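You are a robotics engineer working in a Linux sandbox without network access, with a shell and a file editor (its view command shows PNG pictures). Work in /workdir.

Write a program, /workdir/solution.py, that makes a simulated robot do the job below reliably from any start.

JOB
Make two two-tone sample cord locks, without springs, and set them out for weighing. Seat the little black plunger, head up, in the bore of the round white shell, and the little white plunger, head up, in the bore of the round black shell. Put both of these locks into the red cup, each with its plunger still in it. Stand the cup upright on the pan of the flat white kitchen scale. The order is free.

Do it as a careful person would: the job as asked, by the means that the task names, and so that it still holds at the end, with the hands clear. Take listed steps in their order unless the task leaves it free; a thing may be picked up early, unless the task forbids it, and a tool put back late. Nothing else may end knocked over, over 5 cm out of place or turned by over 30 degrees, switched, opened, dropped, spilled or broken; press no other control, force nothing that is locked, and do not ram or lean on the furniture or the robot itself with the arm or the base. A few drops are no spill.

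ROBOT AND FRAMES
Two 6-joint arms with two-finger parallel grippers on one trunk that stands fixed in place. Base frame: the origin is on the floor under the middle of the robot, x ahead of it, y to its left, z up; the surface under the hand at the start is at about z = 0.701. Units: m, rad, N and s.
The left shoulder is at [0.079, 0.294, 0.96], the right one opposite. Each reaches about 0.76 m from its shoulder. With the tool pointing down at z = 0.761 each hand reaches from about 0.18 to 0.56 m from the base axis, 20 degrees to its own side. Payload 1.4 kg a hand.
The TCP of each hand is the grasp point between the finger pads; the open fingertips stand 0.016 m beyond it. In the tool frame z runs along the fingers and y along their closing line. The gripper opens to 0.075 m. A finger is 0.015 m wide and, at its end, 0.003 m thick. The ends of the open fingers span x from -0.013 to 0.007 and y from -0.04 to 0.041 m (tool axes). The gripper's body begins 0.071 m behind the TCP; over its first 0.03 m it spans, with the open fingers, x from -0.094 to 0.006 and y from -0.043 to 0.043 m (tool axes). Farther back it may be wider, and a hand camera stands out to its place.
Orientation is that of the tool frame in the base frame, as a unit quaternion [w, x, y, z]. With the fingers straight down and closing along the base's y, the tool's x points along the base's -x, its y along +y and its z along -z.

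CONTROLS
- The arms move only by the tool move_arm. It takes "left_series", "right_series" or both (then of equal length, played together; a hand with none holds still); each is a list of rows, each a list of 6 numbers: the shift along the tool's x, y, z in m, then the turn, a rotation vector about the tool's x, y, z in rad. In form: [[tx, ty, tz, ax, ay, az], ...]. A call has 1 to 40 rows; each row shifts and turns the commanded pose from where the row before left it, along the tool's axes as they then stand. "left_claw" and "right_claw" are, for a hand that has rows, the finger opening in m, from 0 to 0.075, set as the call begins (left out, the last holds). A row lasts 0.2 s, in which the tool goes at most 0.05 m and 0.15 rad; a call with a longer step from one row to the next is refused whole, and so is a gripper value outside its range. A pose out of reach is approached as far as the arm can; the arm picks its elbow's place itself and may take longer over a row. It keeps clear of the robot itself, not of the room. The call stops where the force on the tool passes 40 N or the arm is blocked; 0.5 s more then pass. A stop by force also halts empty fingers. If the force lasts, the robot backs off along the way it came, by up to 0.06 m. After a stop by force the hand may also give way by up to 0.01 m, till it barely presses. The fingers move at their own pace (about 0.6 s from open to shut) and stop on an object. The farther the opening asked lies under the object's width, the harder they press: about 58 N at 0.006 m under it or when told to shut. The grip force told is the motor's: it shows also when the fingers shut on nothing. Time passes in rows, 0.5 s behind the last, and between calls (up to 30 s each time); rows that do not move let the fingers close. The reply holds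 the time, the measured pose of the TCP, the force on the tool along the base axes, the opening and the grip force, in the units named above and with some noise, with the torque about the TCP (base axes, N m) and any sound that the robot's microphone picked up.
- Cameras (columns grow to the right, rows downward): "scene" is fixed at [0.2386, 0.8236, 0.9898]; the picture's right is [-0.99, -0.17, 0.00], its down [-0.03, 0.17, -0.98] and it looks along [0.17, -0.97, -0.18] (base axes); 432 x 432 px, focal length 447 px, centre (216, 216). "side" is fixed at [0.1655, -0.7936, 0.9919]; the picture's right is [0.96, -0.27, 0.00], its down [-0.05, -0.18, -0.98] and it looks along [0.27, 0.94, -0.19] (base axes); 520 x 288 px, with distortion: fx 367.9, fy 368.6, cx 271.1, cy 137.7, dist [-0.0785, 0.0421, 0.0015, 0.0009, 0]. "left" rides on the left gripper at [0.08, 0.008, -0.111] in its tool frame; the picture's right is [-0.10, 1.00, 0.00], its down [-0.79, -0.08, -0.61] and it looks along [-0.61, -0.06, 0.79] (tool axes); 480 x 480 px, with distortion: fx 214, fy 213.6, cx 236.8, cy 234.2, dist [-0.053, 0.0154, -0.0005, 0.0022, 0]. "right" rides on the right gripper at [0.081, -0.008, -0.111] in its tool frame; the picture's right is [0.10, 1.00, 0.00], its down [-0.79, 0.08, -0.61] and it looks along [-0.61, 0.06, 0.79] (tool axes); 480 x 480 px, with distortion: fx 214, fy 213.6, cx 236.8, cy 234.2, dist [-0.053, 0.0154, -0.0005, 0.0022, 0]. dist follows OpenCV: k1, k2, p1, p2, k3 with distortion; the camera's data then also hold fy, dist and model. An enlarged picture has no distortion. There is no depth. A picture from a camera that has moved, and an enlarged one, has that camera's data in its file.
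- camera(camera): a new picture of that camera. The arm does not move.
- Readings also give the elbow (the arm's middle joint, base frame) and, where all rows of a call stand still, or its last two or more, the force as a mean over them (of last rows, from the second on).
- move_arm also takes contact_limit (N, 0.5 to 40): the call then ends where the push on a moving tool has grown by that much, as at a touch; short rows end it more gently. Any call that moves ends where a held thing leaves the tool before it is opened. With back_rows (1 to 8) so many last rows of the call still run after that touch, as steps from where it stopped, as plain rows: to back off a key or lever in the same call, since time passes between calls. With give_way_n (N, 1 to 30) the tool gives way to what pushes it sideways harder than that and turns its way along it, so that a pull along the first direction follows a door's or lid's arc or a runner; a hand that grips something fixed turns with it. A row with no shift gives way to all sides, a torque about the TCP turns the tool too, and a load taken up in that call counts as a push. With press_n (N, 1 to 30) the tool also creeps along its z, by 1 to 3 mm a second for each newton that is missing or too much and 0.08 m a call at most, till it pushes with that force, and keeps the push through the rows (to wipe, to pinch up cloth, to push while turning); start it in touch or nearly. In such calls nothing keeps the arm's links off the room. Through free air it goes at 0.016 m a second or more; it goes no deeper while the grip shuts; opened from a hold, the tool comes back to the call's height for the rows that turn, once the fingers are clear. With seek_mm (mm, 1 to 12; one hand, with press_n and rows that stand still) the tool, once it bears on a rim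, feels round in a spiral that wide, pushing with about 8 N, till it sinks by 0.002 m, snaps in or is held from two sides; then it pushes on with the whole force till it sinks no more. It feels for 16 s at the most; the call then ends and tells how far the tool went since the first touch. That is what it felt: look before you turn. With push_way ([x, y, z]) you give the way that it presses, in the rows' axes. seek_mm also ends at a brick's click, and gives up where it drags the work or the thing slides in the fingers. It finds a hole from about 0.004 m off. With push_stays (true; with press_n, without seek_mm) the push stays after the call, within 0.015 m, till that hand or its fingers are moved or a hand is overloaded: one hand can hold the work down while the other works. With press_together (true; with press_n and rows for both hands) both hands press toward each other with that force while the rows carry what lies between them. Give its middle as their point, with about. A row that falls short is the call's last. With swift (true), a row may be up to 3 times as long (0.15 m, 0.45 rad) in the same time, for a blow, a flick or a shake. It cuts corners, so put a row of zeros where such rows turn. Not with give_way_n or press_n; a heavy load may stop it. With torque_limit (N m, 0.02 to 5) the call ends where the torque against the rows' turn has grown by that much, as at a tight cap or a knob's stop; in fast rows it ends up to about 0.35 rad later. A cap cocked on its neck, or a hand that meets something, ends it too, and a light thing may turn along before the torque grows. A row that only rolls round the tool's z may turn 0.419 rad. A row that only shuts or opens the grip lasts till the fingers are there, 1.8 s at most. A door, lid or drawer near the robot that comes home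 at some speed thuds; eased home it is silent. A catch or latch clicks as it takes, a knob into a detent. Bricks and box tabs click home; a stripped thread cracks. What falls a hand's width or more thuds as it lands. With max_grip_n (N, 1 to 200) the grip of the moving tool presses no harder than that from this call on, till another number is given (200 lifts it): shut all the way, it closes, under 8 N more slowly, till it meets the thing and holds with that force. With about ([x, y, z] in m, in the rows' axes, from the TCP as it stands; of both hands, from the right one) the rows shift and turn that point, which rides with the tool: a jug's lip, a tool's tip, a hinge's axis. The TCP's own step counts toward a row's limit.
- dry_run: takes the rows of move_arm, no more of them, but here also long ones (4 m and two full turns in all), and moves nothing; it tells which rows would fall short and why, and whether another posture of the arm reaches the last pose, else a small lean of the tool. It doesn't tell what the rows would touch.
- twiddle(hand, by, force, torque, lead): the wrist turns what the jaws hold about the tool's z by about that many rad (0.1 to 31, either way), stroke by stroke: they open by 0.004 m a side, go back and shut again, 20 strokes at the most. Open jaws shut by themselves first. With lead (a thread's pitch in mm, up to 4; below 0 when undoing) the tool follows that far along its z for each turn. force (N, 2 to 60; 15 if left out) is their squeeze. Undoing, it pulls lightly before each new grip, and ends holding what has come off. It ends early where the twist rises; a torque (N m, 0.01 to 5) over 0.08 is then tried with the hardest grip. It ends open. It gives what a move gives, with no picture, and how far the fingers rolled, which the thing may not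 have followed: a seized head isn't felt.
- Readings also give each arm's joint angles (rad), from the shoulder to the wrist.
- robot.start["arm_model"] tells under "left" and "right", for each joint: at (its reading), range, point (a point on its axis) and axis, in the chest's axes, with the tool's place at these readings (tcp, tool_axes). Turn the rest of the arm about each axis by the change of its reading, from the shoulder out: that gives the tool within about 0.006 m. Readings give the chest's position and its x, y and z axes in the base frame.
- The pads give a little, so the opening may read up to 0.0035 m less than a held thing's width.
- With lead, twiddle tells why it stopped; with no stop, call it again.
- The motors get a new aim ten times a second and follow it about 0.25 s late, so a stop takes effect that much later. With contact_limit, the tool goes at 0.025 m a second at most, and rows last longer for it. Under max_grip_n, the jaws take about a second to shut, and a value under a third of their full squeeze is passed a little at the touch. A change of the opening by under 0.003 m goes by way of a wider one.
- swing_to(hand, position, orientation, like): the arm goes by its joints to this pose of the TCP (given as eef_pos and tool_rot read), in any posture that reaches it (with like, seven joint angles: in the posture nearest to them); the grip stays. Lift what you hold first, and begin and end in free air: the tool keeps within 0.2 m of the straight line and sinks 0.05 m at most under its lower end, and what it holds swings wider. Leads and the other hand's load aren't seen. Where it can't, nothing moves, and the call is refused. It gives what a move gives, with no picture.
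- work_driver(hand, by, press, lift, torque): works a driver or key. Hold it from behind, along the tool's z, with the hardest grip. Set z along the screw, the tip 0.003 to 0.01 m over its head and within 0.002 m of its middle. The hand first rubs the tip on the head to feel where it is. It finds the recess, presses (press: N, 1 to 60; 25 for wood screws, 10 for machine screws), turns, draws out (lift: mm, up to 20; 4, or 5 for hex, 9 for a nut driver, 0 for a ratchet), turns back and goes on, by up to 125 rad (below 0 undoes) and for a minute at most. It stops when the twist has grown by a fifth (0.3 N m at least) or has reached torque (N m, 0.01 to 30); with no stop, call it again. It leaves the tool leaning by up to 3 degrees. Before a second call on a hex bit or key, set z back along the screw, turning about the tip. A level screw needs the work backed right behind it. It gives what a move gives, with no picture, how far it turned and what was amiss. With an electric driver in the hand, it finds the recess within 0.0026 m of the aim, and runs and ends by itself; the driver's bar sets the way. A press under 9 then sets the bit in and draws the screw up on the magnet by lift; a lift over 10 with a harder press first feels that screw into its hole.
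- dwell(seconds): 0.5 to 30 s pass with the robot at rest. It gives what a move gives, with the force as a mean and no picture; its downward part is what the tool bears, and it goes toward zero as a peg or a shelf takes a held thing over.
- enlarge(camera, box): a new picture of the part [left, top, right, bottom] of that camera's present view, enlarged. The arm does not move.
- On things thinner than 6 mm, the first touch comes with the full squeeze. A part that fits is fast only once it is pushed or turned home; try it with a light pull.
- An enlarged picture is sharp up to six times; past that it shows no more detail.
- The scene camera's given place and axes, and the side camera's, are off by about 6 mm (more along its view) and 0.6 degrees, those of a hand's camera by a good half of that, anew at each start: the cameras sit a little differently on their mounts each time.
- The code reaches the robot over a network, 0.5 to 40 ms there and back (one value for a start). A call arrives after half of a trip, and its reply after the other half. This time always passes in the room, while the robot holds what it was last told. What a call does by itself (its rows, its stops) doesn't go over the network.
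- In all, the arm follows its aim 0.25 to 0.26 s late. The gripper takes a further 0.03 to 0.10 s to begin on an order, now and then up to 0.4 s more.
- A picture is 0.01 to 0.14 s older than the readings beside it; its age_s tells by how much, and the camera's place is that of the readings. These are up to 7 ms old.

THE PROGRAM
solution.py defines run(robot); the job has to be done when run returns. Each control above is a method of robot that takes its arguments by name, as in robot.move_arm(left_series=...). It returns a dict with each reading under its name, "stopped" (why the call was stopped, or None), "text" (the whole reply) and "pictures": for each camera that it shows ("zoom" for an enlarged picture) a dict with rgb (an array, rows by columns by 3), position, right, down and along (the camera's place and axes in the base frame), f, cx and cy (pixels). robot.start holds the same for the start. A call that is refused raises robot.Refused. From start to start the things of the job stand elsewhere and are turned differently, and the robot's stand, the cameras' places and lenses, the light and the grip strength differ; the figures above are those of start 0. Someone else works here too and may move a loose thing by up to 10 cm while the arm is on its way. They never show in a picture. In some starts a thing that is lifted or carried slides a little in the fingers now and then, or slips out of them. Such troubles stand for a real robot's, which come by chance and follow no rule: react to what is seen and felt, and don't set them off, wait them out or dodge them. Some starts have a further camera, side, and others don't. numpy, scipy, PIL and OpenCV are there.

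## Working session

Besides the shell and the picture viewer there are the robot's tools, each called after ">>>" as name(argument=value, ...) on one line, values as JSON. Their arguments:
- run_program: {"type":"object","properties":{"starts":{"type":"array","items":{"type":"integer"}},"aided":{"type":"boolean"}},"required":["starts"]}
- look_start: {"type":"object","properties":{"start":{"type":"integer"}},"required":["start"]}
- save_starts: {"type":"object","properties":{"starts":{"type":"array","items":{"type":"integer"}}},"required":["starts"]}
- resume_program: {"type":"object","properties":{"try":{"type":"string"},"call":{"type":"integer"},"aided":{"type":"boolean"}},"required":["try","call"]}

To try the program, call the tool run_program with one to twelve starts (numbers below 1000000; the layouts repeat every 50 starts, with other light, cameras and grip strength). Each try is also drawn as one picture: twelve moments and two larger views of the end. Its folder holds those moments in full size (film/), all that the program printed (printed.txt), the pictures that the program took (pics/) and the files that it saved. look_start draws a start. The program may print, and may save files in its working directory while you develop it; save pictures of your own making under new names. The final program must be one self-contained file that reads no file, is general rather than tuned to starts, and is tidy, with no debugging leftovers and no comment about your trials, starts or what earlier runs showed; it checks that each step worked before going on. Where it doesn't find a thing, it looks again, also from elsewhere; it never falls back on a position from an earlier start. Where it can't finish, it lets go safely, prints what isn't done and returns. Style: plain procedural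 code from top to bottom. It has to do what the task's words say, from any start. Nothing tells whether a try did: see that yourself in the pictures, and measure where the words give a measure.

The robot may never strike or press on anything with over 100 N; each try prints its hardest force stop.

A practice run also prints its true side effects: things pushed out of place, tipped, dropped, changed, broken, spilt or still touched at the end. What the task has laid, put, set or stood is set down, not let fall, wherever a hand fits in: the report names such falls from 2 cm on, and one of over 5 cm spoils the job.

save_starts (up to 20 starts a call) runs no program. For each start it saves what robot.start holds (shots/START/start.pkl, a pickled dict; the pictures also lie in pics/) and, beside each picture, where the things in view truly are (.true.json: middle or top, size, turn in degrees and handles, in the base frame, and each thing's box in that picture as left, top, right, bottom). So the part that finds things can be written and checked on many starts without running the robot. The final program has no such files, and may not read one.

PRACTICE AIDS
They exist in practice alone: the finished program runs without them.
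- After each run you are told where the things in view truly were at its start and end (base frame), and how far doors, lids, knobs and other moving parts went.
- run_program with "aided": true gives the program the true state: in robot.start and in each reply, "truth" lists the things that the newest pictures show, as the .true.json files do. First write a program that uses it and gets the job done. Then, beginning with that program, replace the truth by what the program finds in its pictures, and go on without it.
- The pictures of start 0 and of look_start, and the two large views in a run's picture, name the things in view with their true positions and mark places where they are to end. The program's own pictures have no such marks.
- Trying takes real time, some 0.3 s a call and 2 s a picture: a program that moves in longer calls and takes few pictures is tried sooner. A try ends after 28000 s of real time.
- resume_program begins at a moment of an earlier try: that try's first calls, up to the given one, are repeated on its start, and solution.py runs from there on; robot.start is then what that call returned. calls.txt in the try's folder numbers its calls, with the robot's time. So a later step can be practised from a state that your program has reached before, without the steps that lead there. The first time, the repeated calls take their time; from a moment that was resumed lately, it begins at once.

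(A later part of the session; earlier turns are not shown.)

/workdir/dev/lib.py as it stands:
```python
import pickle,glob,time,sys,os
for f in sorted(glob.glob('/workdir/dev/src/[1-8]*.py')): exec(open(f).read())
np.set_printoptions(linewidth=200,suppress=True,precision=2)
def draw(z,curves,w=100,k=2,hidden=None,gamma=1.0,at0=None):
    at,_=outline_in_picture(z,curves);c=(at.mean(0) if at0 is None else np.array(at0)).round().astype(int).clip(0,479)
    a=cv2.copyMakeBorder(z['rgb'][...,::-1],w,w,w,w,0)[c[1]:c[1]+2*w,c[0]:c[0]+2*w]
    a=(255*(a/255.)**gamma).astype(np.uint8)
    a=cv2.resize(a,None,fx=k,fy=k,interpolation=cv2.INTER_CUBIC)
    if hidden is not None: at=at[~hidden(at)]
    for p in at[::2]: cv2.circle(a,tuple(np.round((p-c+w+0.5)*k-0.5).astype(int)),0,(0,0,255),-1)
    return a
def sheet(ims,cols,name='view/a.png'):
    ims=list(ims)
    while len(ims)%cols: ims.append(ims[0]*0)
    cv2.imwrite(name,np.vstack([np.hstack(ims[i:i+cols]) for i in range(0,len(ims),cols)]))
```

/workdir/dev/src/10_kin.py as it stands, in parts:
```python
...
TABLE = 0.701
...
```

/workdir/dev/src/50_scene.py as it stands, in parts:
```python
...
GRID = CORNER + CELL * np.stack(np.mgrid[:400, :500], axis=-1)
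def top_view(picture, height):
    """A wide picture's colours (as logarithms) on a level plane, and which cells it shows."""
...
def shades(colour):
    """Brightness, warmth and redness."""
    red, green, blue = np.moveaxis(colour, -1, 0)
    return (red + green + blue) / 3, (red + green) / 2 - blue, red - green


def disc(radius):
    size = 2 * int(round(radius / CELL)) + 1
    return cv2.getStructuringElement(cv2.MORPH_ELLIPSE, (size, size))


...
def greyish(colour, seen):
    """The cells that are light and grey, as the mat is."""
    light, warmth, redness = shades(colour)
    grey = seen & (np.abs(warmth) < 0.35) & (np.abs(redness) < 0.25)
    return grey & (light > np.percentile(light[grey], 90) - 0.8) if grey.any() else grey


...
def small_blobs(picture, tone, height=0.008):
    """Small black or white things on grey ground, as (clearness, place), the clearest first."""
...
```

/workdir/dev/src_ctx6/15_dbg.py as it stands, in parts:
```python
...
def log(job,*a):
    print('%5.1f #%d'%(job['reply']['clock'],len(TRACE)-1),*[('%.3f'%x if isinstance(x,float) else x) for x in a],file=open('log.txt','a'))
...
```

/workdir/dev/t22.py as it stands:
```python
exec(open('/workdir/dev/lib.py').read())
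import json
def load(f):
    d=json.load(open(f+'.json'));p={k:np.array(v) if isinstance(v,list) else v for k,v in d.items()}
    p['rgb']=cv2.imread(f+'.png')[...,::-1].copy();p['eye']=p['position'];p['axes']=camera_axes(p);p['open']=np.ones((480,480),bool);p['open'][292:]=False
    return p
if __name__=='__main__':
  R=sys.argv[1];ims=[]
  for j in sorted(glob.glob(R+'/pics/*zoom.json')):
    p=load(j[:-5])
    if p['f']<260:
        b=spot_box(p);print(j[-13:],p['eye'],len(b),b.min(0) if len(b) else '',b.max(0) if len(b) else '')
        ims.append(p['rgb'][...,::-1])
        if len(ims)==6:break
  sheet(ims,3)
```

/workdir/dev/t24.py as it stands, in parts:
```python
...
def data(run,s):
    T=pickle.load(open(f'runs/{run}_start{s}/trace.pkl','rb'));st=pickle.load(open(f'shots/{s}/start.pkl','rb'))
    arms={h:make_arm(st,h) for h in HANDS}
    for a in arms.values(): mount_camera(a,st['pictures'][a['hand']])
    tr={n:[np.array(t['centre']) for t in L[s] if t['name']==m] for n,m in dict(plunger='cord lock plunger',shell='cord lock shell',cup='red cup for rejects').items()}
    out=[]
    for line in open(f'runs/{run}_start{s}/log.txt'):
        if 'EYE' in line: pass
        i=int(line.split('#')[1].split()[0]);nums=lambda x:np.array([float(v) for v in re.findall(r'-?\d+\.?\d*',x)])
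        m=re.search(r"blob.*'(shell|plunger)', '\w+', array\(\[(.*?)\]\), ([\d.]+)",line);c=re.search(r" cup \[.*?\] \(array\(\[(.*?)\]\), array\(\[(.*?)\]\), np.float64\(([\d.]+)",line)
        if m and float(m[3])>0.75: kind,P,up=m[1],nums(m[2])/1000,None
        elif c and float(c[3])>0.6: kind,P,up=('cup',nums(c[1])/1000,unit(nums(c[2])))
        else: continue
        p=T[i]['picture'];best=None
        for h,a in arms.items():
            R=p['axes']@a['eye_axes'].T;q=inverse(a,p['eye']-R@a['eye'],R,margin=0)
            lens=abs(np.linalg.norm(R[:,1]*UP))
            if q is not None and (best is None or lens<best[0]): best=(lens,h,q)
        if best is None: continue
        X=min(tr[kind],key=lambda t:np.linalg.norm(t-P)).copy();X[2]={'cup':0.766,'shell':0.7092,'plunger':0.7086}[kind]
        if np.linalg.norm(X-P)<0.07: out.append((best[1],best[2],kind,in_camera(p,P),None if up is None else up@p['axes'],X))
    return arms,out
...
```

>>> run_program(starts=[0,1,2,3,4,5,6,7,27,31])

```text
start 0: the program ran to its end; ended at 26 s after 34 calls; force stops 0; side effects: none; picture: runs/040_start0/film.png
truly, at the start (base frame, m): cord lock plunger middle [0.312, -0.017, 0.709], turned -18.0 degrees; shell bore top [0.344, 0.056, 0.702], turned -69.0 degrees; cord lock plunger middle [0.287, -0.134, 0.709], turned 135.0 degrees; shell bore top [0.244, 0.106, 0.702], turned -97.0 degrees; cord lock shell middle [0.244, 0.106, 0.709], turned -97.0 degrees; red cup for rejects middle [0.46, 0.14, 0.734], turned -90.0 degrees; cord lock shell middle [0.344, 0.056, 0.709], turned -69.0 degrees; kitchen scale pan top [0.658, 0.11, 0.719], turned -90.0 degrees; cord lock middle [0.458, 0.279, 0.718], turned 20.0 degrees; cord lock middle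 [0.473, 0.259, 0.718], turned -3.0 degrees; captive push button middle [0.459, 0.301, 0.724], slid to -0.0 (shut 0.0, open 0.003); cord lock middle [0.491, 0.259, 0.718], turned -14.0 degrees; cord lock middle [0.459, 0.301, 0.717], turned -157.0 degrees; captive push button middle [0.493, 0.266, 0.716], slid to -0.0 (shut 0.0, open 0.003); cord lock middle [0.489, 0.298, 0.718], turned 122.0 degrees; cord lock middle [0.463, 0.326, 0.718], turned 151.0 degrees
truly, at the end (base frame, m): cord lock plunger middle [0.312, -0.017, 0.709], turned -18.0 degrees; shell bore top [0.344, 0.056, 0.702], turned -69.0 degrees; cord lock plunger middle [0.287, -0.134, 0.709], turned 135.0 degrees; shell bore top [0.244, 0.106, 0.702], turned -97.0 degrees; cord lock shell middle [0.244, 0.106, 0.709], turned -97.0 degrees; red cup for rejects middle [0.46, 0.14, 0.734], turned -90.0 degrees; cord lock shell middle [0.344, 0.056, 0.709], turned -69.0 degrees; kitchen scale pan top [0.658, 0.11, 0.719], turned -90.0 degrees; cord lock middle [0.473, 0.259, 0.718], turned -3.0 degrees; cord lock middle [0.491, 0.259, 0.718], turned -14.0 degrees; captive push button middle [0.493, 0.266, 0.716], slid to -0.0 (shut 0.0, open 0.003); cord lock middle [0.458, 0.279, 0.718], turned 20.0 degrees; cord lock middle [0.535, 0.251, 0.718], turned 102.0 degrees; kitchen scale tare button middle [0.554, 0.055, 0.72], slid to -0.0 (shut 0.0, open 0.002); captive push button middle [0.459, 0.301, 0.724], slid to -0.0 (shut 0.0, open 0.003); cord lock middle [0.528, 0.271, 0.718], turned -38.0 degrees
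truly, parts that move: captive push button slides from 0 (shut) to 3 (open) mm: -0 at the start, -0 to -0 on the way, -0 at the end; kitchen scale tare button slides from 0 (shut) to 2 (open) mm: -0 at the start, -0 to -0 on the way, -0 at the end

start 1: the program ran to its end; ended at 26 s after 39 calls; force stops 0; side effects: none; picture: runs/040_start1/film.png
truly, at the start (base frame, m): cord lock plunger middle [0.341, -0.04, 0.709], turned -123.0 degrees; shell bore top [0.316, 0.046, 0.702], turned -124.0 degrees; cord lock plunger middle [0.261, -0.028, 0.709], turned -68.0 degrees; shell bore top [0.368, 0.05, 0.702], turned -14.0 degrees; cord lock shell middle [0.368, 0.05, 0.709], turned -14.0 degrees; red cup for rejects middle [0.51, 0.09, 0.734], turned -90.0 degrees; cord lock shell middle [0.316, 0.046, 0.709], turned -124.0 degrees; kitchen scale pan top [0.708, 0.06, 0.719], turned -90.0 degrees; captive push button middle [0.509, 0.251, 0.724], slid to -0.0 (shut 0.0, open 0.003); cord lock middle [0.508, 0.229, 0.718], turned 20.0 degrees; cord lock middle [0.509, 0.251, 0.717], turned -157.0 degrees; cord lock middle [0.513, 0.276, 0.718], turned 151.0 degrees; captive push button middle [0.51, 0.283, 0.717], slid to -0.0 (shut 0.0, open 0.003); cord lock middle [0.523, 0.209, 0.718], turned -3.0 degrees; captive push button middle [0.522, 0.217, 0.716], slid to -0.0 (shut 0.0, open 0.003); cord lock middle [0.532, 0.274, 0.718], turned 180.0 degrees
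truly, at the end (base frame, m): cord lock plunger middle [0.341, -0.04, 0.709], turned -123.0 degrees; shell bore top [0.316, 0.046, 0.702], turned -124.0 degrees; cord lock plunger middle [0.261, -0.028, 0.709], turned -68.0 degrees; shell bore top [0.368, 0.05, 0.702], turned -14.0 degrees; cord lock shell middle [0.368, 0.05, 0.709], turned -14.0 degrees; red cup for rejects middle [0.51, 0.09, 0.734], turned -90.0 degrees; cord lock shell middle [0.316, 0.046, 0.709], turned -124.0 degrees; kitchen scale pan top [0.708, 0.06, 0.719], turned -90.0 degrees; cord lock middle [0.523, 0.209, 0.718], turned -3.0 degrees; cord lock middle [0.508, 0.229, 0.718], turned 20.0 degrees; captive push button middle [0.522, 0.217, 0.716], slid to -0.0 (shut 0.0, open 0.003); captive push button middle [0.509, 0.251, 0.724], slid to -0.0 (shut 0.0, open 0.003); cord lock middle [0.541, 0.209, 0.718], turned -14.0 degrees; captive push button middle [0.543, 0.216, 0.716], slid to -0.0 (shut 0.0, open 0.003); cord lock middle [0.509, 0.251, 0.717], turned -157.0 degrees; cord lock middle [0.539, 0.248, 0.718], turned 122.0 degrees
truly, parts that move: captive push button slides from 0 (shut) to 3 (open) mm: -0 at the start, -0 to -0 on the way, -0 at the end; kitchen scale tare button slides from 0 (shut) to 2 (open) mm: -0 at the start, -0 to -0 on the way, -0 at the end

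start 2: the program ran to its end; ended at 25 s after 34 calls; force stops 0; side effects: none; picture: runs/040_start2/film.png
truly, at the start (base frame, m): cord lock plunger middle [0.303, 0.046, 0.709], turned 101.0 degrees; shell bore top [0.396, 0.047, 0.702], turned 139.0 degrees; cord lock plunger middle [0.333, -0.121, 0.709], turned 163.0 degrees; shell bore top [0.44, 0.181, 0.702], turned -18.0 degrees; cord lock shell middle [0.44, 0.181, 0.709], turned -18.0 degrees; red cup for rejects middle [0.51, 0.14, 0.734], turned -90.0 degrees; cord lock shell middle [0.396, 0.047, 0.709], turned 139.0 degrees; kitchen scale pan top [0.708, 0.11, 0.719], turned -90.0 degrees; cord lock middle [0.508, 0.279, 0.718], turned 20.0 degrees; captive push button middle [0.509, 0.3, 0.724], slid to -0.0 (shut 0.0, open 0.003); cord lock middle [0.523, 0.259, 0.718], turned -3.0 degrees; cord lock middle [0.509, 0.3, 0.717], turned -157.0 degrees; cord lock middle [0.513, 0.326, 0.718], turned 151.0 degrees; cord lock middle [0.541, 0.259, 0.718], turned -14.0 degrees; cord lock middle [0.539, 0.298, 0.718], turned 122.0 degrees; cord lock middle [0.532, 0.324, 0.718], turned 180.0 degrees
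truly, at the end (base frame, m): cord lock plunger middle [0.303, 0.046, 0.709], turned 101.0 degrees; shell bore top [0.396, 0.047, 0.702], turned 139.0 degrees; cord lock plunger middle [0.333, -0.121, 0.709], turned 163.0 degrees; shell bore top [0.44, 0.181, 0.702], turned -18.0 degrees; cord lock shell middle [0.44, 0.181, 0.709], turned -18.0 degrees; red cup for rejects middle [0.51, 0.14, 0.734], turned -90.0 degrees; cord lock shell middle [0.396, 0.047, 0.709], turned 139.0 degrees; kitchen scale pan top [0.708, 0.11, 0.719], turned -90.0 degrees; small spring middle [0.518, 0.088, 0.703], turned 123.0 degrees; cord lock middle [0.523, 0.259, 0.718], turned -3.0 degrees; small spring middle [0.532, 0.087, 0.703], turned 60.0 degrees; cord lock middle [0.541, 0.259, 0.718], turned -14.0 degrees; cord lock middle [0.508, 0.279, 0.718], turned 20.0 degrees; small spring middle [0.53, 0.07, 0.703], turned 160.0 degrees; small spring middle [0.513, 0.048, 0.703], turned 150.0 degrees; small spring middle [0.534, 0.06, 0.703], turned -1.0 degrees
truly, parts that move: captive push button slides from 0 (shut) to 3 (open) mm: -0 at the start, -0 to -0 on the way, -0 at the end; kitchen scale tare button slides from 0 (shut) to 2 (open) mm: -0 at the start, -0 to -0 on the way, -0 at the end

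start 3: the program ran to its end; ended at 28 s after 39 calls; force stops 0; side effects: none; picture: runs/040_start3/film.png
truly, at the start (base frame, m): cord lock plunger middle [0.282, 0.036, 0.709], turned -89.0 degrees; shell bore top [0.288, 0.262, 0.702], turned 109.0 degrees; cord lock plunger middle [0.269, -0.068, 0.709], turned -19.0 degrees; shell bore top [0.399, 0.109, 0.702], turned 107.0 degrees; cord lock shell middle [0.399, 0.109, 0.709], turned 107.0 degrees; red cup for rejects middle [0.51, 0.19, 0.734], turned -90.0 degrees; cord lock shell middle [0.288, 0.262, 0.709], turned 109.0 degrees; kitchen scale pan top [0.708, 0.16, 0.719], turned -90.0 degrees; cord lock middle [0.508, 0.329, 0.718], turned 20.0 degrees; cord lock middle [0.509, 0.35, 0.717], turned -157.0 degrees; cord lock middle [0.523, 0.309, 0.718], turned -3.0 degrees; cord lock middle [0.513, 0.376, 0.718], turned 151.0 degrees; cord lock middle [0.541, 0.309, 0.718], turned -14.0 degrees; cord lock middle [0.532, 0.374, 0.718], turned 180.0 degrees; cord lock middle [0.539, 0.348, 0.718], turned 122.0 degrees; cord lock middle [0.527, 0.398, 0.718], turned -66.0 degrees
truly, at the end (base frame, m): cord lock plunger middle [0.282, 0.036, 0.709], turned -89.0 degrees; shell bore top [0.288, 0.262, 0.702], turned 109.0 degrees; cord lock plunger middle [0.269, -0.068, 0.709], turned -19.0 degrees; shell bore top [0.399, 0.109, 0.702], turned 107.0 degrees; cord lock shell middle [0.399, 0.109, 0.709], turned 107.0 degrees; red cup for rejects middle [0.51, 0.19, 0.734], turned -90.0 degrees; cord lock shell middle [0.288, 0.262, 0.709], turned 109.0 degrees; kitchen scale pan top [0.708, 0.16, 0.719], turned -90.0 degrees; kitchen scale tare button middle [0.604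, 0.105, 0.72], slid to -0.0 (shut 0.0, open 0.002); cord lock middle [0.523, 0.309, 0.718], turned -3.0 degrees; cord lock middle [0.541, 0.309, 0.718], turned -14.0 degrees; cord lock middle [0.508, 0.329, 0.718], turned 20.0 degrees; cord lock middle [0.585, 0.301, 0.718], turned 102.0 degrees; captive push button middle [0.592, 0.304, 0.716], slid to -0.0 (shut 0.0, open 0.003); cord lock middle [0.509, 0.35, 0.717], turned -157.0 degrees; cord lock middle [0.558, 0.331, 0.718], turned -173.0 degrees
truly, parts that move: captive push button slides from 0 (shut) to 3 (open) mm: -0 at the start, -0 to -0 on the way, -0 at the end; kitchen scale tare button slides from 0 (shut) to 2 (open) mm: -0 at the start, -0 to -0 on the way, -0 at the end

start 4: the program ran to its end; ended at 27 s after 35 calls; force stops 0; side effects: none; picture: runs/040_start4/film.png
truly, at the start (base frame, m): cord lock plunger middle [0.288, -0.077, 0.709], turned -18.0 degrees; shell bore top [0.245, 0.185, 0.702], turned -74.0 degrees; cord lock plunger middle [0.298, 0.069, 0.709], turned -80.0 degrees; shell bore top [0.319, 0.193, 0.702], turned -51.0 degrees; cord lock shell middle [0.319, 0.193, 0.709], turned -51.0 degrees; red cup for rejects middle [0.47, 0.197, 0.734], turned -179.0 degrees; cord lock shell middle [0.245, 0.185, 0.709], turned -74.0 degrees; kitchen scale pan top [0.658, 0.16, 0.719], turned -90.0 degrees; captive push button middle [0.459, 0.35, 0.724], slid to -0.0 (shut 0.0, open 0.003); cord lock middle [0.463, 0.376, 0.718], turned 151.0 degrees; cord lock middle [0.459, 0.35, 0.717], turned -157.0 degrees; cord lock middle [0.458, 0.329, 0.718], turned 20.0 degrees; cord lock middle [0.477, 0.398, 0.718], turned -66.0 degrees;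 cord lock middle [0.482, 0.374, 0.718], turned 180.0 degrees; captive push button middle [0.472, 0.317, 0.716], slid to -0.0 (shut 0.0, open 0.003); cord lock middle [0.473, 0.309, 0.718], turned -3.0 degrees
truly, at the end (base frame, m): cord lock plunger middle [0.288, -0.077, 0.709], turned -18.0 degrees; shell bore top [0.245, 0.185, 0.702], turned -74.0 degrees; cord lock plunger middle [0.298, 0.069, 0.709], turned -80.0 degrees; shell bore top [0.319, 0.193, 0.702], turned -51.0 degrees; cord lock shell middle [0.319, 0.193, 0.709], turned -51.0 degrees; red cup for rejects middle [0.47, 0.197, 0.734], turned -179.0 degrees; cord lock shell middle [0.245, 0.185, 0.709], turned -74.0 degrees; kitchen scale pan top [0.658, 0.16, 0.719], turned -90.0 degrees; kitchen scale tare button middle [0.554, 0.105, 0.72], slid to -0.0 (shut 0.0, open 0.002); cord lock middle [0.473, 0.309, 0.718], turned -3.0 degrees; cord lock middle [0.491, 0.309, 0.718], turned -14.0 degrees; captive push button middle [0.472, 0.317, 0.716], slid to -0.0 (shut 0.0, open 0.003); cord lock middle [0.535, 0.301, 0.718], turned 102.0 degrees; captive push button middle [0.493, 0.316, 0.716], slid to -0.0 (shut 0.0, open 0.003); cord lock middle [0.458, 0.329, 0.718], turned 20.0 degrees; captive push button middle [0.542, 0.304, 0.716], slid to -0.0 (shut 0.0, open 0.003)
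truly, parts that move: captive push button slides from 0 (shut) to 3 (open) mm: -0 at the start, -0 to -0 on the way, -0 at the end; kitchen scale tare button slides from 0 (shut) to 2 (open) mm: -0 at the start, -0 to -0 on the way, -0 at the end

start 5: the program ran to its end; ended at 26 s after 40 calls; force stops 0; side effects: none; picture: runs/040_start5/film.png
truly, at the start (base frame, m): cord lock plunger middle [0.394, -0.016, 0.709], turned 123.0 degrees; shell bore top [0.289, 0.236, 0.702], turned -1.0 degrees; cord lock plunger middle [0.283, -0.115, 0.709], turned -14.0 degrees; shell bore top [0.269, 0.084, 0.702], turned 10.0 degrees; cord lock shell middle [0.269, 0.084, 0.709], turned 10.0 degrees; red cup for rejects middle [0.428, 0.148, 0.734], turned 95.0 degrees; cord lock shell middle [0.289, 0.236, 0.709], turned -1.0 degrees; kitchen scale pan top [0.658, 0.11, 0.719], turned -90.0 degrees; captive push button middle [0.459, 0.3, 0.724], slid to -0.0 (shut 0.0, open 0.003); cord lock middle [0.458, 0.279, 0.718], turned 20.0 degrees; cord lock middle [0.459, 0.3, 0.717], turned -157.0 degrees; cord lock middle [0.463, 0.326, 0.718], turned 151.0 degrees; cord lock middle [0.473, 0.259, 0.718], turned -3.0 degrees; captive push button middle [0.472, 0.267, 0.716], slid to -0.0 (shut 0.0, open 0.003); cord lock middle [0.477, 0.348, 0.718], turned -66.0 degrees; cord lock middle [0.482, 0.324, 0.718], turned 180.0 degrees
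truly, at the end (base frame, m): cord lock plunger middle [0.394, -0.016, 0.709], turned 123.0 degrees; shell bore top [0.289, 0.236, 0.702], turned -1.0 degrees; cord lock plunger middle [0.283, -0.115, 0.709], turned -14.0 degrees; shell bore top [0.269, 0.084, 0.702], turned 10.0 degrees; cord lock shell middle [0.269, 0.084, 0.709], turned 10.0 degrees; red cup for rejects middle [0.428, 0.148, 0.734], turned 95.0 degrees; cord lock shell middle [0.289, 0.236, 0.709], turned -1.0 degrees; kitchen scale pan top [0.658, 0.11, 0.719], turned -90.0 degrees; cord lock middle [0.473, 0.259, 0.718], turned -3.0 degrees; cord lock middle [0.491, 0.259, 0.718], turned -14.0 degrees; small spring middle [0.482, 0.087, 0.703], turned 60.0 degrees; captive push button middle [0.472, 0.267, 0.716], slid to -0.0 (shut 0.0, open 0.003); small spring middle [0.48, 0.07, 0.703], turned 160.0 degrees; cord lock middle [0.458, 0.279, 0.718], turned 20.0 degrees; cord lock middle [0.535, 0.251, 0.718], turned 102.0 degrees; small spring middle [0.484, 0.06, 0.703], turned -1.0 degrees
truly, parts that move: captive push button slides from 0 (shut) to 3 (open) mm: -0 at the start, -0 to -0 on the way, -0 at the end; kitchen scale tare button slides from 0 (shut) to 2 (open) mm: -0 at the start, -0 to -0 on the way, -0 at the end

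start 6: the program ran to its end; ended at 27 s after 41 calls; force stops 0; side effects: none; picture: runs/040_start6/film.png
truly, at the start (base frame, m): cord lock plunger middle [0.272, -0.01, 0.709], turned 53.0 degrees; shell bore top [0.353, 0.225, 0.702], turned 18.0 degrees; cord lock plunger middle [0.445, -0.139, 0.709], turned 155.0 degrees; shell bore top [0.411, 0.072, 0.702], turned -118.0 degrees; cord lock shell middle [0.411, 0.072, 0.709], turned -118.0 degrees; red cup for rejects middle [0.515, 0.093, 0.734], turned -168.0 degrees; cord lock shell middle [0.353, 0.225, 0.709], turned 18.0 degrees; kitchen scale pan top [0.708, 0.06, 0.719], turned -90.0 degrees; captive push button middle [0.509, 0.251, 0.724], slid to -0.0 (shut 0.0, open 0.003); cord lock middle [0.508, 0.229, 0.718], turned 20.0 degrees; cord lock middle [0.509, 0.251, 0.717], turned -157.0 degrees; cord lock middle [0.513, 0.276, 0.718], turned 151.0 degrees; cord lock middle [0.523, 0.209, 0.718], turned -3.0 degrees; cord lock middle [0.527, 0.298, 0.718], turned -66.0 degrees; cord lock middle [0.532, 0.274, 0.718], turned 180.0 degrees; cord lock middle [0.539, 0.248, 0.718], turned 122.0 degrees
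truly, at the end (base frame, m): cord lock plunger middle [0.272, -0.01, 0.709], turned 53.0 degrees; shell bore top [0.353, 0.225, 0.702], turned 18.0 degrees; cord lock plunger middle [0.445, -0.139, 0.709], turned 155.0 degrees; shell bore top [0.411, 0.072, 0.702], turned -118.0 degrees; cord lock shell middle [0.411, 0.072, 0.709], turned -118.0 degrees; red cup for rejects middle [0.515, 0.093, 0.734], turned -168.0 degrees; cord lock shell middle [0.353, 0.225, 0.709], turned 18.0 degrees; kitchen scale pan top [0.708, 0.06, 0.719], turned -90.0 degrees; cord lock middle [0.523, 0.209, 0.718], turned -3.0 degrees; cord lock middle [0.508, 0.229, 0.718], turned 20.0 degrees; captive push button middle [0.509, 0.251, 0.724], slid to -0.0 (shut 0.0, open 0.003); cord lock middle [0.541, 0.209, 0.718], turned -14.0 degrees; cord lock middle [0.509, 0.251, 0.717], turned -157.0 degrees; cord lock middle [0.539, 0.248, 0.718], turned 122.0 degrees; captive push button middle [0.543, 0.253, 0.722], slid to -0.0 (shut 0.0, open 0.003); cord lock middle [0.558, 0.231, 0.718], turned -173.0 degrees
truly, parts that move: captive push button slides from 0 (shut) to 3 (open) mm: -0 at the start, -0 to -0 on the way, -0 at the end; kitchen scale tare button slides from 0 (shut) to 2 (open) mm: -0 at the start, -0 to -0 on the way, -0 at the end

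start 7: the program ran to its end; ended at 30 s after 39 calls; force stops 0; side effects: none; picture: runs/040_start7/film.png
truly, at the start (base frame, m): cord lock plunger middle [0.272, -0.117, 0.709], turned 126.0 degrees; shell bore top [0.219, 0.205, 0.702], turned 95.0 degrees; cord lock plunger middle [0.369, 0.043, 0.709], turned 41.0 degrees; shell bore top [0.29, 0.1, 0.702], turned -127.0 degrees; cord lock shell middle [0.29, 0.1, 0.709], turned -127.0 degrees; red cup for rejects middle [0.46, 0.14, 0.734], turned -90.0 degrees; cord lock shell middle [0.219, 0.205, 0.709], turned 95.0 degrees; kitchen scale pan top [0.658, 0.11, 0.719], turned -90.0 degrees; captive push button middle [0.459, 0.3, 0.724], slid to -0.0 (shut 0.0, open 0.003); cord lock middle [0.458, 0.279, 0.718], turned 20.0 degrees; cord lock middle [0.459, 0.3, 0.717], turned -157.0 degrees; cord lock middle [0.463, 0.326, 0.718], turned 151.0 degrees; cord lock middle [0.473, 0.259, 0.718], turned -3.0 degrees; cord lock middle [0.482, 0.324, 0.718], turned 180.0 degrees; captive push button middle [0.493, 0.303, 0.722], slid to -0.0 (shut 0.0, open 0.003); cord lock middle [0.489, 0.298, 0.718], turned 122.0 degrees
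truly, at the end (base frame, m): cord lock plunger middle [0.272, -0.117, 0.709], turned 126.0 degrees; shell bore top [0.219, 0.205, 0.702], turned 95.0 degrees; cord lock plunger middle [0.369, 0.043, 0.709], turned 41.0 degrees; shell bore top [0.29, 0.1, 0.702], turned -127.0 degrees; cord lock shell middle [0.29, 0.1, 0.709], turned -127.0 degrees; red cup for rejects middle [0.46, 0.14, 0.734], turned -90.0 degrees; cord lock shell middle [0.219, 0.205, 0.709], turned 95.0 degrees; kitchen scale pan top [0.658, 0.11, 0.719], turned -90.0 degrees; cord lock middle [0.473, 0.259, 0.718], turned -3.0 degrees; cord lock middle [0.491, 0.259, 0.718], turned -14.0 degrees; kitchen scale tare button middle [0.554, 0.055, 0.72], slid to -0.0 (shut 0.0, open 0.002); cord lock middle [0.535, 0.251, 0.718], turned 102.0 degrees; cord lock middle [0.458, 0.279, 0.718], turned 20.0 degrees; captive push button middle [0.542, 0.254, 0.716], slid to -0.0 (shut 0.0, open 0.003); cord lock middle [0.528, 0.271, 0.718], turned -38.0 degrees; captive push button middle [0.459, 0.3, 0.724], slid to -0.0 (shut 0.0, open 0.003)
truly, parts that move: captive push button slides from 0 (shut) to 3 (open) mm: -0 at the start, -0 to -0 on the way, -0 at the end; kitchen scale tare button slides from 0 (shut) to 2 (open) mm: -0 at the start, -0 to -0 on the way, -0 at the end

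start 27: the program ran to its end; ended at 28 s after 41 calls; force stops 0; side effects: none; picture: runs/040_start27/film.png
truly, at the start (base frame, m): cord lock plunger middle [0.521, 0.161, 0.709], turned -60.0 degrees; shell bore top [0.59, 0.117, 0.702], turned 47.0 degrees; cord lock plunger middle [0.471, 0.176, 0.709], turned -91.0 degrees; shell bore top [0.567, 0.031, 0.702], turned 177.0 degrees; cord lock shell middle [0.567, 0.031, 0.709], turned 177.0 degrees; red cup for rejects middle [0.64, -0.06, 0.734], turned 180.0 degrees; cord lock shell middle [0.59, 0.117, 0.709], turned 47.0 degrees; kitchen scale pan top [0.61, -0.258, 0.719], turned 180.0 degrees; plastic box middle [0.35, -0.141, 0.74], turned -147.0 degrees; bowl of soapy water middle [0.138, -0.225, 0.725], turned 180.0 degrees; kitchen scale tare button middle [0.555, -0.154, 0.72], slid to -0.0 (shut 0.0, open 0.002); kitchen scale middle [0.61, -0.24, 0.71], turned 180.0 degrees; parts scoop middle [0.04, -0.33, 0.715], turned -100.0 degrees
truly, at the end (base frame, m): cord lock plunger middle [0.521, 0.161, 0.709], turned -60.0 degrees; shell bore top [0.59, 0.117, 0.702], turned 47.0 degrees; cord lock plunger middle [0.471, 0.176, 0.709], turned -91.0 degrees; shell bore top [0.567, 0.031, 0.702], turned 177.0 degrees; cord lock shell middle [0.567, 0.031, 0.709], turned 177.0 degrees; red cup for rejects middle [0.64, -0.06, 0.734], turned 180.0 degrees; cord lock shell middle [0.59, 0.117, 0.709], turned 47.0 degrees; kitchen scale pan top [0.61, -0.258, 0.719], turned 180.0 degrees; captive push button middle [0.285, -0.457, 0.712], slid to -0.0 (shut 0.0, open 0.003); cord lock middle [0.283, -0.464, 0.713], turned -145.0 degrees; cord lock middle [0.311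, -0.467, 0.713], turned 55.0 degrees; captive push button middle [0.312, -0.475, 0.712], slid to -0.0 (shut 0.0, open 0.003); cord lock middle [0.246, -0.468, 0.713], turned 128.0 degrees; captive push button middle [0.245, -0.476, 0.712], slid to -0.0 (shut 0.0, open 0.003); captive push button middle [0.278, -0.502, 0.712], slid to -0.0 (shut 0.0, open 0.003); yellow tray for finished locks middle [0.26, -0.49, 0.717], turned 178.0 degrees
truly, parts that move: kitchen scale tare button slides from 0 (shut) to 2 (open) mm: -0 at the start, -0 to -0 on the way, -0 at the end; captive push button slides from 0 (shut) to 3 (open) mm: -0 at the start, -0 to -0 on the way, -0 at the end

start 31: the program ran to its end; ended at 31 s after 41 calls; force stops 0; side effects: none; picture: runs/040_start31/film.png
truly, at the start (base frame, m): cord lock plunger middle [0.424, -0.047, 0.709], turned 123.0 degrees; shell bore top [0.626, 0.027, 0.702], turned 13.0 degrees; cord lock plunger middle [0.478, -0.024, 0.709], turned 24.0 degrees; shell bore top [0.633, 0.138, 0.702], turned 175.0 degrees; cord lock shell middle [0.633, 0.138, 0.709], turned 175.0 degrees; red cup for rejects middle [0.59, -0.11, 0.734], turned 180.0 degrees; cord lock shell middle [0.626, 0.027, 0.709], turned 13.0 degrees; kitchen scale pan top [0.56, -0.308, 0.719], turned 180.0 degrees; plastic box middle [0.3, -0.191, 0.74], turned -147.0 degrees; kitchen scale tare button middle [0.505, -0.204, 0.72], slid to -0.0 (shut 0.0, open 0.002); bowl of soapy water middle [0.088, -0.275, 0.725], turned 180.0 degrees; kitchen scale middle [0.56, -0.29, 0.71], turned 180.0 degrees; captive push button middle [0.235, -0.507, 0.712], slid to -0.0 (shut 0.0, open 0.003); cord lock middle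 [0.261, -0.517, 0.713], turned 55.0 degrees; cord lock middle [0.233, -0.514, 0.713], turned -145.0 degrees
truly, at the end (base frame, m): cord lock plunger middle [0.424, -0.047, 0.709], turned 123.0 degrees; shell bore top [0.626, 0.027, 0.702], turned 13.0 degrees; cord lock plunger middle [0.478, -0.024, 0.709], turned 24.0 degrees; shell bore top [0.633, 0.138, 0.702], turned 175.0 degrees; cord lock shell middle [0.633, 0.138, 0.709], turned 175.0 degrees; red cup for rejects middle [0.59, -0.11, 0.734], turned 180.0 degrees; cord lock shell middle [0.626, 0.027, 0.709], turned 13.0 degrees; kitchen scale pan top [0.56, -0.308, 0.719], turned 180.0 degrees; cord lock middle [0.261, -0.517, 0.713], turned 55.0 degrees; captive push button middle [0.235, -0.507, 0.712], slid to -0.0 (shut 0.0, open 0.003); cord lock middle [0.233, -0.514, 0.713], turned -145.0 degrees; cord lock middle [0.196, -0.518, 0.713], turned 128.0 degrees; captive push button middle [0.195, -0.526, 0.712], slid to -0.0 (shut 0.0, open 0.003); captive push button middle [0.228, -0.552, 0.712], slid to -0.0 (shut 0.0, open 0.003); plastic box middle [0.3, -0.191, 0.74], turned -147.0 degrees; cord lock middle [0.262, -0.567, 0.713], turned 110.0 degrees
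truly, parts that move: kitchen scale tare button slides from 0 (shut) to 2 (open) mm: -0 at the start, -0 to -0 on the way, -0 at the end; captive push button slides from 0 (shut) to 3 (open) mm: -0 at the start, -0 to -0 on the way, -0 at the end
```

```bash
cd /workdir; cat > dev/t27.py <<'E'
import pickle,sys,numpy as np,glob
np.set_printoptions(linewidth=200,suppress=True,precision=1)
L=pickle.load(open('dev/layouts.pkl','rb'))
for d in sorted(glob.glob(f'runs/{sys.argv[1]}_start*')):
    s=int(d.split('start')[1]);J=pickle.load(open(d+'/job.pkl','rb'));T=L[s%50]
    e=lambda n,P:min((1000*(P-np.array(t.get('centre',t.get('top'))))[:2] for t in T if t['name']==n),key=np.linalg.norm).round().astype(int).tolist()
    S=J['scale'];pan=S and S['middle']+0.018*np.array([np.cos(S['yaw']),np.sin(S['yaw']),0])
    print(s,[e('cord lock '+k[0],p['place']) for k,p in sorted(J['parts'].items())],'cup',e('red cup for rejects',J['cup']['place']),'scale',S and (e('kitchen scale pan',pan),round(float(S['score']),2)),len(J['bowls']),[l.split('CALIBRATED')[1].strip()[-9:] for l in open(d+'/log.txt') if 'CALIB' in l],[k for k,p in J['parts'].items() if p.get('head')])
E
python3 dev/t27.py 040; grep -h CALIB runs/040_start*/log.txt | cut -c1-130 | tr -s ' '
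```

```text
0 [[11, 4], [12, 2], [12, 1], [11, 1]] cup [13, 1] scale ([15, 3], 0.59) 1 [' 0.366 11'] []
1 [[0, -6], [2, -6], [2, -6]] cup [3, -8] scale ([7, -9], 0.42) 1 ['] 0.261 9'] []
2 [[9, 4], [15, 6], [1, 11], [8, 10]] cup [6, 14] scale ([3, 6], 0.57) 2 [' 0.347 12'] []
27 [[9, -2], [11, -2], [12, 1], [12, -1]] cup [16, 4] scale ([9, 2], 0.58) 1 [' 0.536 13'] []
3 [[6, -4], [6, -2], [4, -1], [5, -3]] cup [10, -1] scale ([11, -5], 0.6) 1 [' 0.719 10'] []
31 [[7, 5], [9, 8], [-8, 10], [3, 9]] cup [13, 4] scale ([6, 5], 0.54) 1 ['] 0.522 8'] []
4 [[5, 2], [6, -5], [0, -2], [2, -3]] cup [5, 0] scale ([2, -15], 0.5) 1 ['] 0.604 8'] [('shell', 'white')]
5 [[1, -1], [4, -2], [3, -3], [3, -5]] cup [5, 0] scale ([2, -16], 0.59) 1 [' 0.590 11'] []
6 [[-9, -8], [-1, -5], [-6, -8], [-8, -10]] cup [-7, -7] scale ([-4, -1], 0.35) 1 [' 0.596 12'] []
7 [[9, 5], [12, 0], [9, 3], [11, 2]] cup [13, 3] scale ([11, -2], 0.62) 1 [' 0.429 10'] []
 23.0 #23 CALIBRATED [-0.14 0.27 -0.48 -2.18 0.6 -1.15 1.06 0.08 -0.01 -2.24 1.04 -0.79] 0.366 11
 22.8 #28 CALIBRATED [ 0.01 0.42 0.59 -0.27 -1.04 -0.54 -0.25 0.21 0.38 0.09 0.68 -1.82] 0.261 9
 22.0 #23 CALIBRATED [-1.3 1.42 0.15 -0.66 0.65 -1.46 0.32 0.81 0.15 -4.86 -0.92 1.5 ] 0.347 12
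 26.0 #30 CALIBRATED [ 0.56 0.66 -0.32 -2.19 1.26 0.1 1.54 0.39 -0.47 -3.03 0.25 -2.34] 0.536 13
 24.0 #28 CALIBRATED [ 0.11 -0.58 -0.56 0.5 0.35 0.63 0.35 -0.3 -0.79 -1.03 0.77 1.03] 0.719 10
 26.9 #30 CALIBRATED [-0.81 0.93 0.08 -1.87 -0.4 -0.96 -0.29 0.94 1.09 0.6 0.3 -0.02] 0.522 8
 24.3 #24 CALIBRATED [-0.33 0.44 0.21 -0.37 -0.09 -0.27 -0.76 1.3 0.26 -1.31 0.59 1.4 ] 0.604 8
 22.9 #29 CALIBRATED [-0.15 -0.26 1.17 0.56 0.45 1.58 -1.33 0.4 -0.02 -1.06 -0.57 -0. ] 0.590 11
 23.8 #30 CALIBRATED [-1.07 0.65 1.3 1. -1.67 4.22 -0.03 -0.72 1.16 2.64 -0.03 -0.36] 0.596 12
 25.7 #28 CALIBRATED [ 0.36 -0.51 -0.26 -1.09 1.64 0.65 0. 0.31 -0.23 -2.1 0.9 -0.32] 0.429 10
```

```bash
cd /workdir; grep "blob\|bowl" runs/040_start1/log.txt | tr -s ' ' | sed 's/array//g; s/np.float64//g' | cut -c1-130; grep bowl runs/040_start2/log.txt | tail -4 | cut -c1-150;  cat > dev/t28.py <<'E'
exec(open('/workdir/dev/t22.py').read().split("if __name__")[0])
ims=[]
for R in sys.argv[1:]:
  n=0
  for j in sorted(glob.glob(R+'/pics/*zoom.json')):
    p=load(j[:-5])
    if p['f']<260:
        n+=1;ims.append(p['rgb'][:320,:,::-1])
        if n==4:break
sheet(ims,2)
E
python3 dev/t28.py runs/040_start1
```

```text
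 3.1 #-1 bowl 0.367 [] 56
 3.1 #0 blob [325. 52. 709.] ('shell', 'white', ([325., 49., 715.]), 0.93, None)
 3.1 #1 blob [378. 54. 709.] ('shell', 'black', ([377., 52., 714.]), 0.81, None)
 3.1 #2 blob [346. -37. 709.] ('plunger', 'black', ([346., -37., 713.]), 0.9, None)
 3.1 #3 blob [255. 106. 709.] None
 3.1 #4 blob [208. 126. 709.] None
 3.1 #5 blob [ 402. -211. 709.] None
 3.1 #6 blob [257. 168. 709.] None
 8.2 #6 bowl 0.351 [] 287
 8.2 #8 blob [632. 16. 709.] None
 8.2 #9 blob [597. 27. 709.] None
 8.2 #10 blob [ 662. -379. 709.] None
 8.2 #11 blob [ 439. -203. 709.] None
 8.2 #12 blob [ 651. -396. 709.] None
 16.7 #12 bowl 0.248 [] 304
 16.7 #14 blob [327. 42. 709.] ('shell', 'white', ([328., 42., 710.]), 0.91, None)
 16.7 #15 blob [379. 44. 709.] ('shell', 'black', ([378., 48., 715.]), 0.84, None)
 16.7 #16 blob [353. -44. 709.] ('plunger', 'black', ([352., -40., 713.]), 0.88, None)
 16.7 #17 blob [ 265. -168. 709.] None
 16.7 #18 blob [331. 382. 709.] None
 16.7 #19 blob [ 209. -119. 709.] None
 16.7 #20 blob [ 228. -152. 709.] None
 22.8 #20 bowl 0.636 [[0.5720000000000001, 0.258]] 542
 22.8 #22 blob [641. -9. 709.] ('shell', 'black', ([686., -33., 670.]), 0.54, None)
 22.8 #23 blob [603. 131. 709.] None
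 22.8 #24 blob [605. -1. 709.] None
 22.8 #25 blob [636. 75. 709.] None
 22.8 #26 blob [634. 43. 709.] None
 22.8 #27 blob [680. 178. 709.] None
 22.8 #28 blob [528. 118. 709.] None
 22.8 #28 bowl 0.371 [] 55
 22.8 #28 bowl 0.359 [] 279
 22.8 #28 bowl 0.251 [] 296
 22.8 #28 bowl 0.648 [[0.558, 0.25]] 509
 22.0 #23  bowl  0.351 [] 98
 22.0 #23  bowl  0.425 [[0.64, -0.358]] 334
 22.0 #23  bowl  0.288 [[0.64, -0.358]] 334
 22.0 #23  bowl  0.749 [[0.64, -0.358], [0.554, 0.32000000000000006]] 606
```

View /workdir/view/a.png

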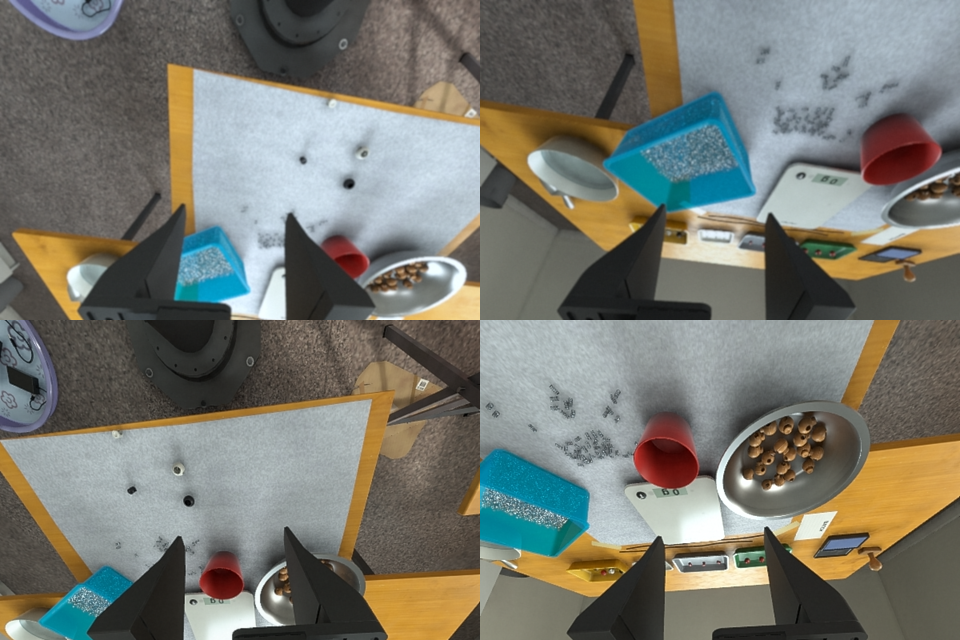

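```bash
cd /workdir; cat > dev/t29.py <<'E'
exec(open('/workdir/dev/t22.py').read().split("if __name__")[0])
L=pickle.load(open('dev/layouts.pkl','rb'))
P=np.array([[t['centre'][0] for t in L[s] if t['name'] in('cord lock plunger','cord lock shell')] for s in range(50) if len([t for t in L[s] if t['name'] in('cord lock plunger','cord lock shell')])==4])
for s in range(50):
    pan=[t for t in L[s] if t['name']=='kitchen scale pan']
    if pan and s not in(27,31):
        d=[round(1000*(t['centre'][0]-pan[0]['top'][0]+0.708-0.25)) for t in L[s] if t['name'] in('cord lock plunger','cord lock shell')]
        print(s,min(d),end='; ')
print()
ps=[load(j[:-5]) for j in sorted(glob.glob('runs/040_start1/pics/*zoom.json')) if json.load(open(j))['f']<260]
ims=[]
for p,(u,v) in ((ps[0],(332,103)),(ps[2],(116,114))):
    a=p['rgb'][v-12:v+12,u-12:u+12];ims.append(cv2.resize(a[...,::-1],None,fx=12,fy=12,interpolation=0))
    for r in range(v-7,v+9,2): print(r,*[p['rgb'][r,c].tolist() for c in (u-10,u-1,u+1,u+10)])
sheet(ims,2)
E
python3 dev/t29.py
```

```text
0 44; 1 11; 2 53; 3 19; 4 45; 5 69; 6 22; 7 19; 8 109; 9 37; 10 76; 11 30; 12 11; 13 21; 14 55; 15 61; 16 82; 17 24; 18 48; 19 18; 20 28; 21 26; 22 41; 23 23; 24 70; 25 54; 26 86; 28 11; 29 22; 30 64; 32 94; 33 50; 34 38; 35 61; 36 27; 37 75; 38 33; 39 33; 40 17; 41 93; 42 51; 43 50; 44 36; 45 25; 46 85; 47 34; 48 67; 49 49; 
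96 [166, 137, 97] [160, 122, 61] [170, 131, 66] [210, 164, 83]
98 [179, 182, 182] [154, 133, 101] [170, 148, 112] [211, 161, 79]
100 [182, 197, 208] [199, 202, 194] [223, 227, 220] [192, 158, 108]
102 [173, 189, 201] [228, 238, 236] [227, 239, 238] [196, 198, 196]
104 [180, 197, 208] [214, 224, 222] [205, 217, 215] [200, 215, 228]
106 [186, 202, 213] [219, 231, 231] [217, 230, 231] [197, 214, 226]
108 [185, 202, 213] [197, 213, 222] [197, 213, 222] [203, 220, 232]
110 [193, 210, 223] [190, 207, 219] [192, 208, 221] [202, 218, 230]
107 [166, 123, 55] [158, 114, 46] [149, 107, 41] [168, 121, 51]
109 [163, 119, 49] [136, 105, 56] [138, 109, 65] [152, 132, 100]
111 [156, 139, 110] [196, 195, 176] [147, 144, 128] [152, 161, 160]
113 [157, 164, 164] [199, 204, 190] [192, 197, 183] [155, 165, 166]
115 [168, 178, 179] [170, 175, 161] [192, 198, 184] [153, 162, 164]
117 [177, 187, 189] [198, 206, 197] [199, 206, 197] [156, 166, 167]
119 [172, 183, 185] [164, 175, 174] [153, 163, 163] [163, 174, 175]
121 [169, 180, 181] [158, 168, 170] [158, 169, 170] [161, 172, 173]
```

View /workdir/view/a.png

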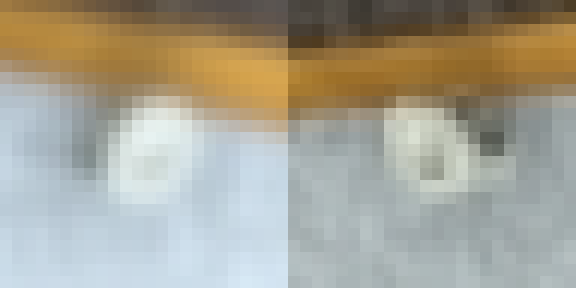

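```bash
cd /workdir; cat > dev/t30.py <<'E'
exec(open('/workdir/dev/t22.py').read().split("if __name__")[0])
L=pickle.load(open('dev/layouts.pkl','rb'))
def blobs2(picture, mode, height=0.008):
    colour, seen = top_view(picture, height)
    light, warmth, redness = shades(colour)
    neutral = ndimage.binary_erosion(seen & (np.abs(warmth) < 0.45) & (np.abs(redness) < 0.3))
    grey = ndimage.binary_erosion(greyish(colour, seen))
    usable=neutral
    level=cv2.GaussianBlur(colour[...,1]+mode[0]*np.minimum(warmth,0.3),(0,0),0.8)/mode[1]
    peaks = usable & (level == cv2.dilate(np.where(usable, level, -np.inf).astype(np.float32), disc(0.004)))
    angles = np.linspace(0, 2 * np.pi, 24, endpoint=False)
    around = np.round(mode[2] * np.column_stack([np.cos(angles), np.sin(angles)])).astype(int)
    blobs = []
    for cell in np.argwhere(peaks[12:-12, 12:-12]) + 12:
        spots = tuple((cell + around).T)
        if grey[spots].sum() < 9: continue
        ground = np.percentile(level[spots][grey[spots]], 85)
        rise = level[tuple(cell)] - ground
        near = np.s_[cell[0] - 10:cell[0] + 11, cell[1] - 10:cell[1] + 11]
        if rise > 1:
            labels, _ = ndimage.label((level[near] > ground + 0.5 * rise) & usable[near])
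            blob = labels == labels[10, 10]
            if 5 < blob.sum() < 170:
                blobs.append((min(rise, 3) * (grey[spots].sum() / seen[spots].sum()) ** 1, np.r_[GRID[near][blob].mean(axis=0), TABLE + height]))
    blobs.sort(key=lambda blob: -blob[0])
    return [blob for index, blob in enumerate(blobs) if all(np.linalg.norm(blob[1] - other[1]) > 0.012 for other in blobs[:index])]
for R in sorted(glob.glob('runs/040_start*')):
    s=int(R.split('start')[1]);T=np.array([t['centre'] for t in L[s] if t['name'] in('cord lock plunger','cord lock shell')])
    ps=[load(j[:-5]) for j in sorted(glob.glob(R+'/pics/*zoom.json')) if json.load(open(j))['f']<260]
    for p in ps[0::2] if s<20 else ps[1::2]:
        f=lambda B:' '.join(('%s%.1f'%('abcd'[np.linalg.norm(T-b[1],axis=1).argmin()] if np.linalg.norm(T-b[1],axis=1).min()<0.03 else '-',b[0])) for b in [b for b in B if b[0]>0.5 and np.linalg.norm(b[1]-p['eye'])<0.5][:6])
        print(s,f(small_blobs(p,'white')).ljust(31),'|',f(blobs2(p,(0.8,0.06,11))).ljust(31),'|',f(small_blobs(p,'black')))
E
python3 dev/t30.py
```

```text
0 b3.0 d3.0 -1.2 -1.1 -0.9 -0.9   | b1.8 -1.3 -1.3 -1.3 -1.2 -1.2   | c2.8 a2.1 d1.3 -1.1 -0.6 -0.5
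0 d3.0 b1.7 -1.5 -1.5 -1.0 -0.9   | -1.5 b1.4 -1.4 -1.1 -1.1 -1.1   | c3.0 a2.2 -1.8 d1.5 -1.4 -0.8
1 d3.0 -1.3 -1.3 -1.1 -1.1 b0.9   | -1.8 -1.5 -1.2 -1.1 -0.9 -0.8   | c3.0 a1.7 -1.0 -0.7 -0.6
1 d3.0 -2.1 -1.8 -1.5 -1.5 -1.5   | -2.3 -2.2 -2.2 -1.5 d1.4 -1.2   | c3.0 a2.4 -1.3 -1.3 d1.2 -1.2
2 b3.0 d3.0 -1.7 -1.1 a1.0        | b2.4 -2.4 -1.8 -1.1 -1.1 -1.1   | -2.7 a2.4 d1.4
2 b3.0 d3.0 -1.9 -1.9 -1.9 -1.2   | b3.0 -1.6 -1.3 -1.1 -1.0 -1.0   | c3.0 a2.3 d1.6 -1.4 -1.2 -1.2
27 -2.9 b1.7 -1.2 -0.9 -0.8 -0.8   | -1.5 -1.4 a0.9 d0.8 -0.8 -0.7   | c2.7 a2.4 -1.7 -1.2 -1.2 -1.1
27 d3.0 b1.4 -0.9 -0.8 -0.8 -0.6   | -1.1 -0.6 -0.6                  | c2.8 a2.2 -1.8 -1.2 d1.1 -0.9
3 -1.7 b1.5 -1.0 -0.8 -0.7 -0.6   | -2.8 -1.4 -1.2 -1.2 -1.1 -1.1   | c3.0 a2.6
3 d3.0 -1.8 -1.6 b1.5 -0.9 -0.8   | -1.8 b1.6 -1.5 -1.4 -1.1 -0.9   | c3.0 a2.2 -1.8 -1.7 d1.5 -1.4
31 -3.0 -1.5 -0.8 -0.7 -0.7 -0.6   | -2.7 -1.4 -1.3 -1.2 -1.0 -1.0   | -2.3 b2.0 -1.2 -1.1 -1.0 -1.0
31 b3.0 d3.0 -0.8 -0.7             | -2.1 b1.6 -1.0 -0.6             | a1.6 d1.2 d1.0 c0.8 -0.7
4 -1.4 -1.3 -1.2 -0.8 -0.7 -0.6   | -1.6 -1.3 -1.2                  | c2.4 a1.8
4 d3.0 b1.8 -1.5 -1.5 -1.5 -0.9   | -1.2 -1.2 -1.1 -1.0 -0.9 -0.7   | c3.0 a2.3 -1.8 d1.7 -1.3 -0.6
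5 b2.9 -1.3 -0.8 -0.8 -0.8 -0.7   | b1.9 -1.5 -1.4 -1.4 -1.2 -1.2   | c3.0 a2.1 -1.0 -0.9 -0.8 -0.6
5 b3.0 d3.0 -2.3 -1.5 -1.5 -1.5   | b2.2 -2.0 -1.5 -1.4 -1.3 -1.3   | c3.0 -1.9 a1.9 d1.2
6 b3.0 -1.3 -1.2 -1.0 -0.9 -0.8   | b2.4 -1.5 -1.4 -1.1 -0.8 -0.8   | c2.8 -1.1 a1.1 -1.0 -0.7
6 d3.0 -3.0 -2.5 -2.5 -1.9 -1.9   | -2.2 -1.8 -1.5 -1.3 -1.3 -1.3   | c3.0 -1.8 d1.1 a1.1 -0.8 -0.6
7 b2.6 -1.6 -1.1 -1.0 -0.8 -0.8   | b1.5 -0.9 -0.9 -0.7 -0.7 -0.6   | c3.0 a1.9 -1.3 -0.7 -0.5
7 b2.9 -1.8 -1.5 -1.4 -1.3 -1.2   | -2.0 b1.6 -1.5 -1.2 -1.1 -0.8   | c3.0 a2.6 -1.4 d1.0
```

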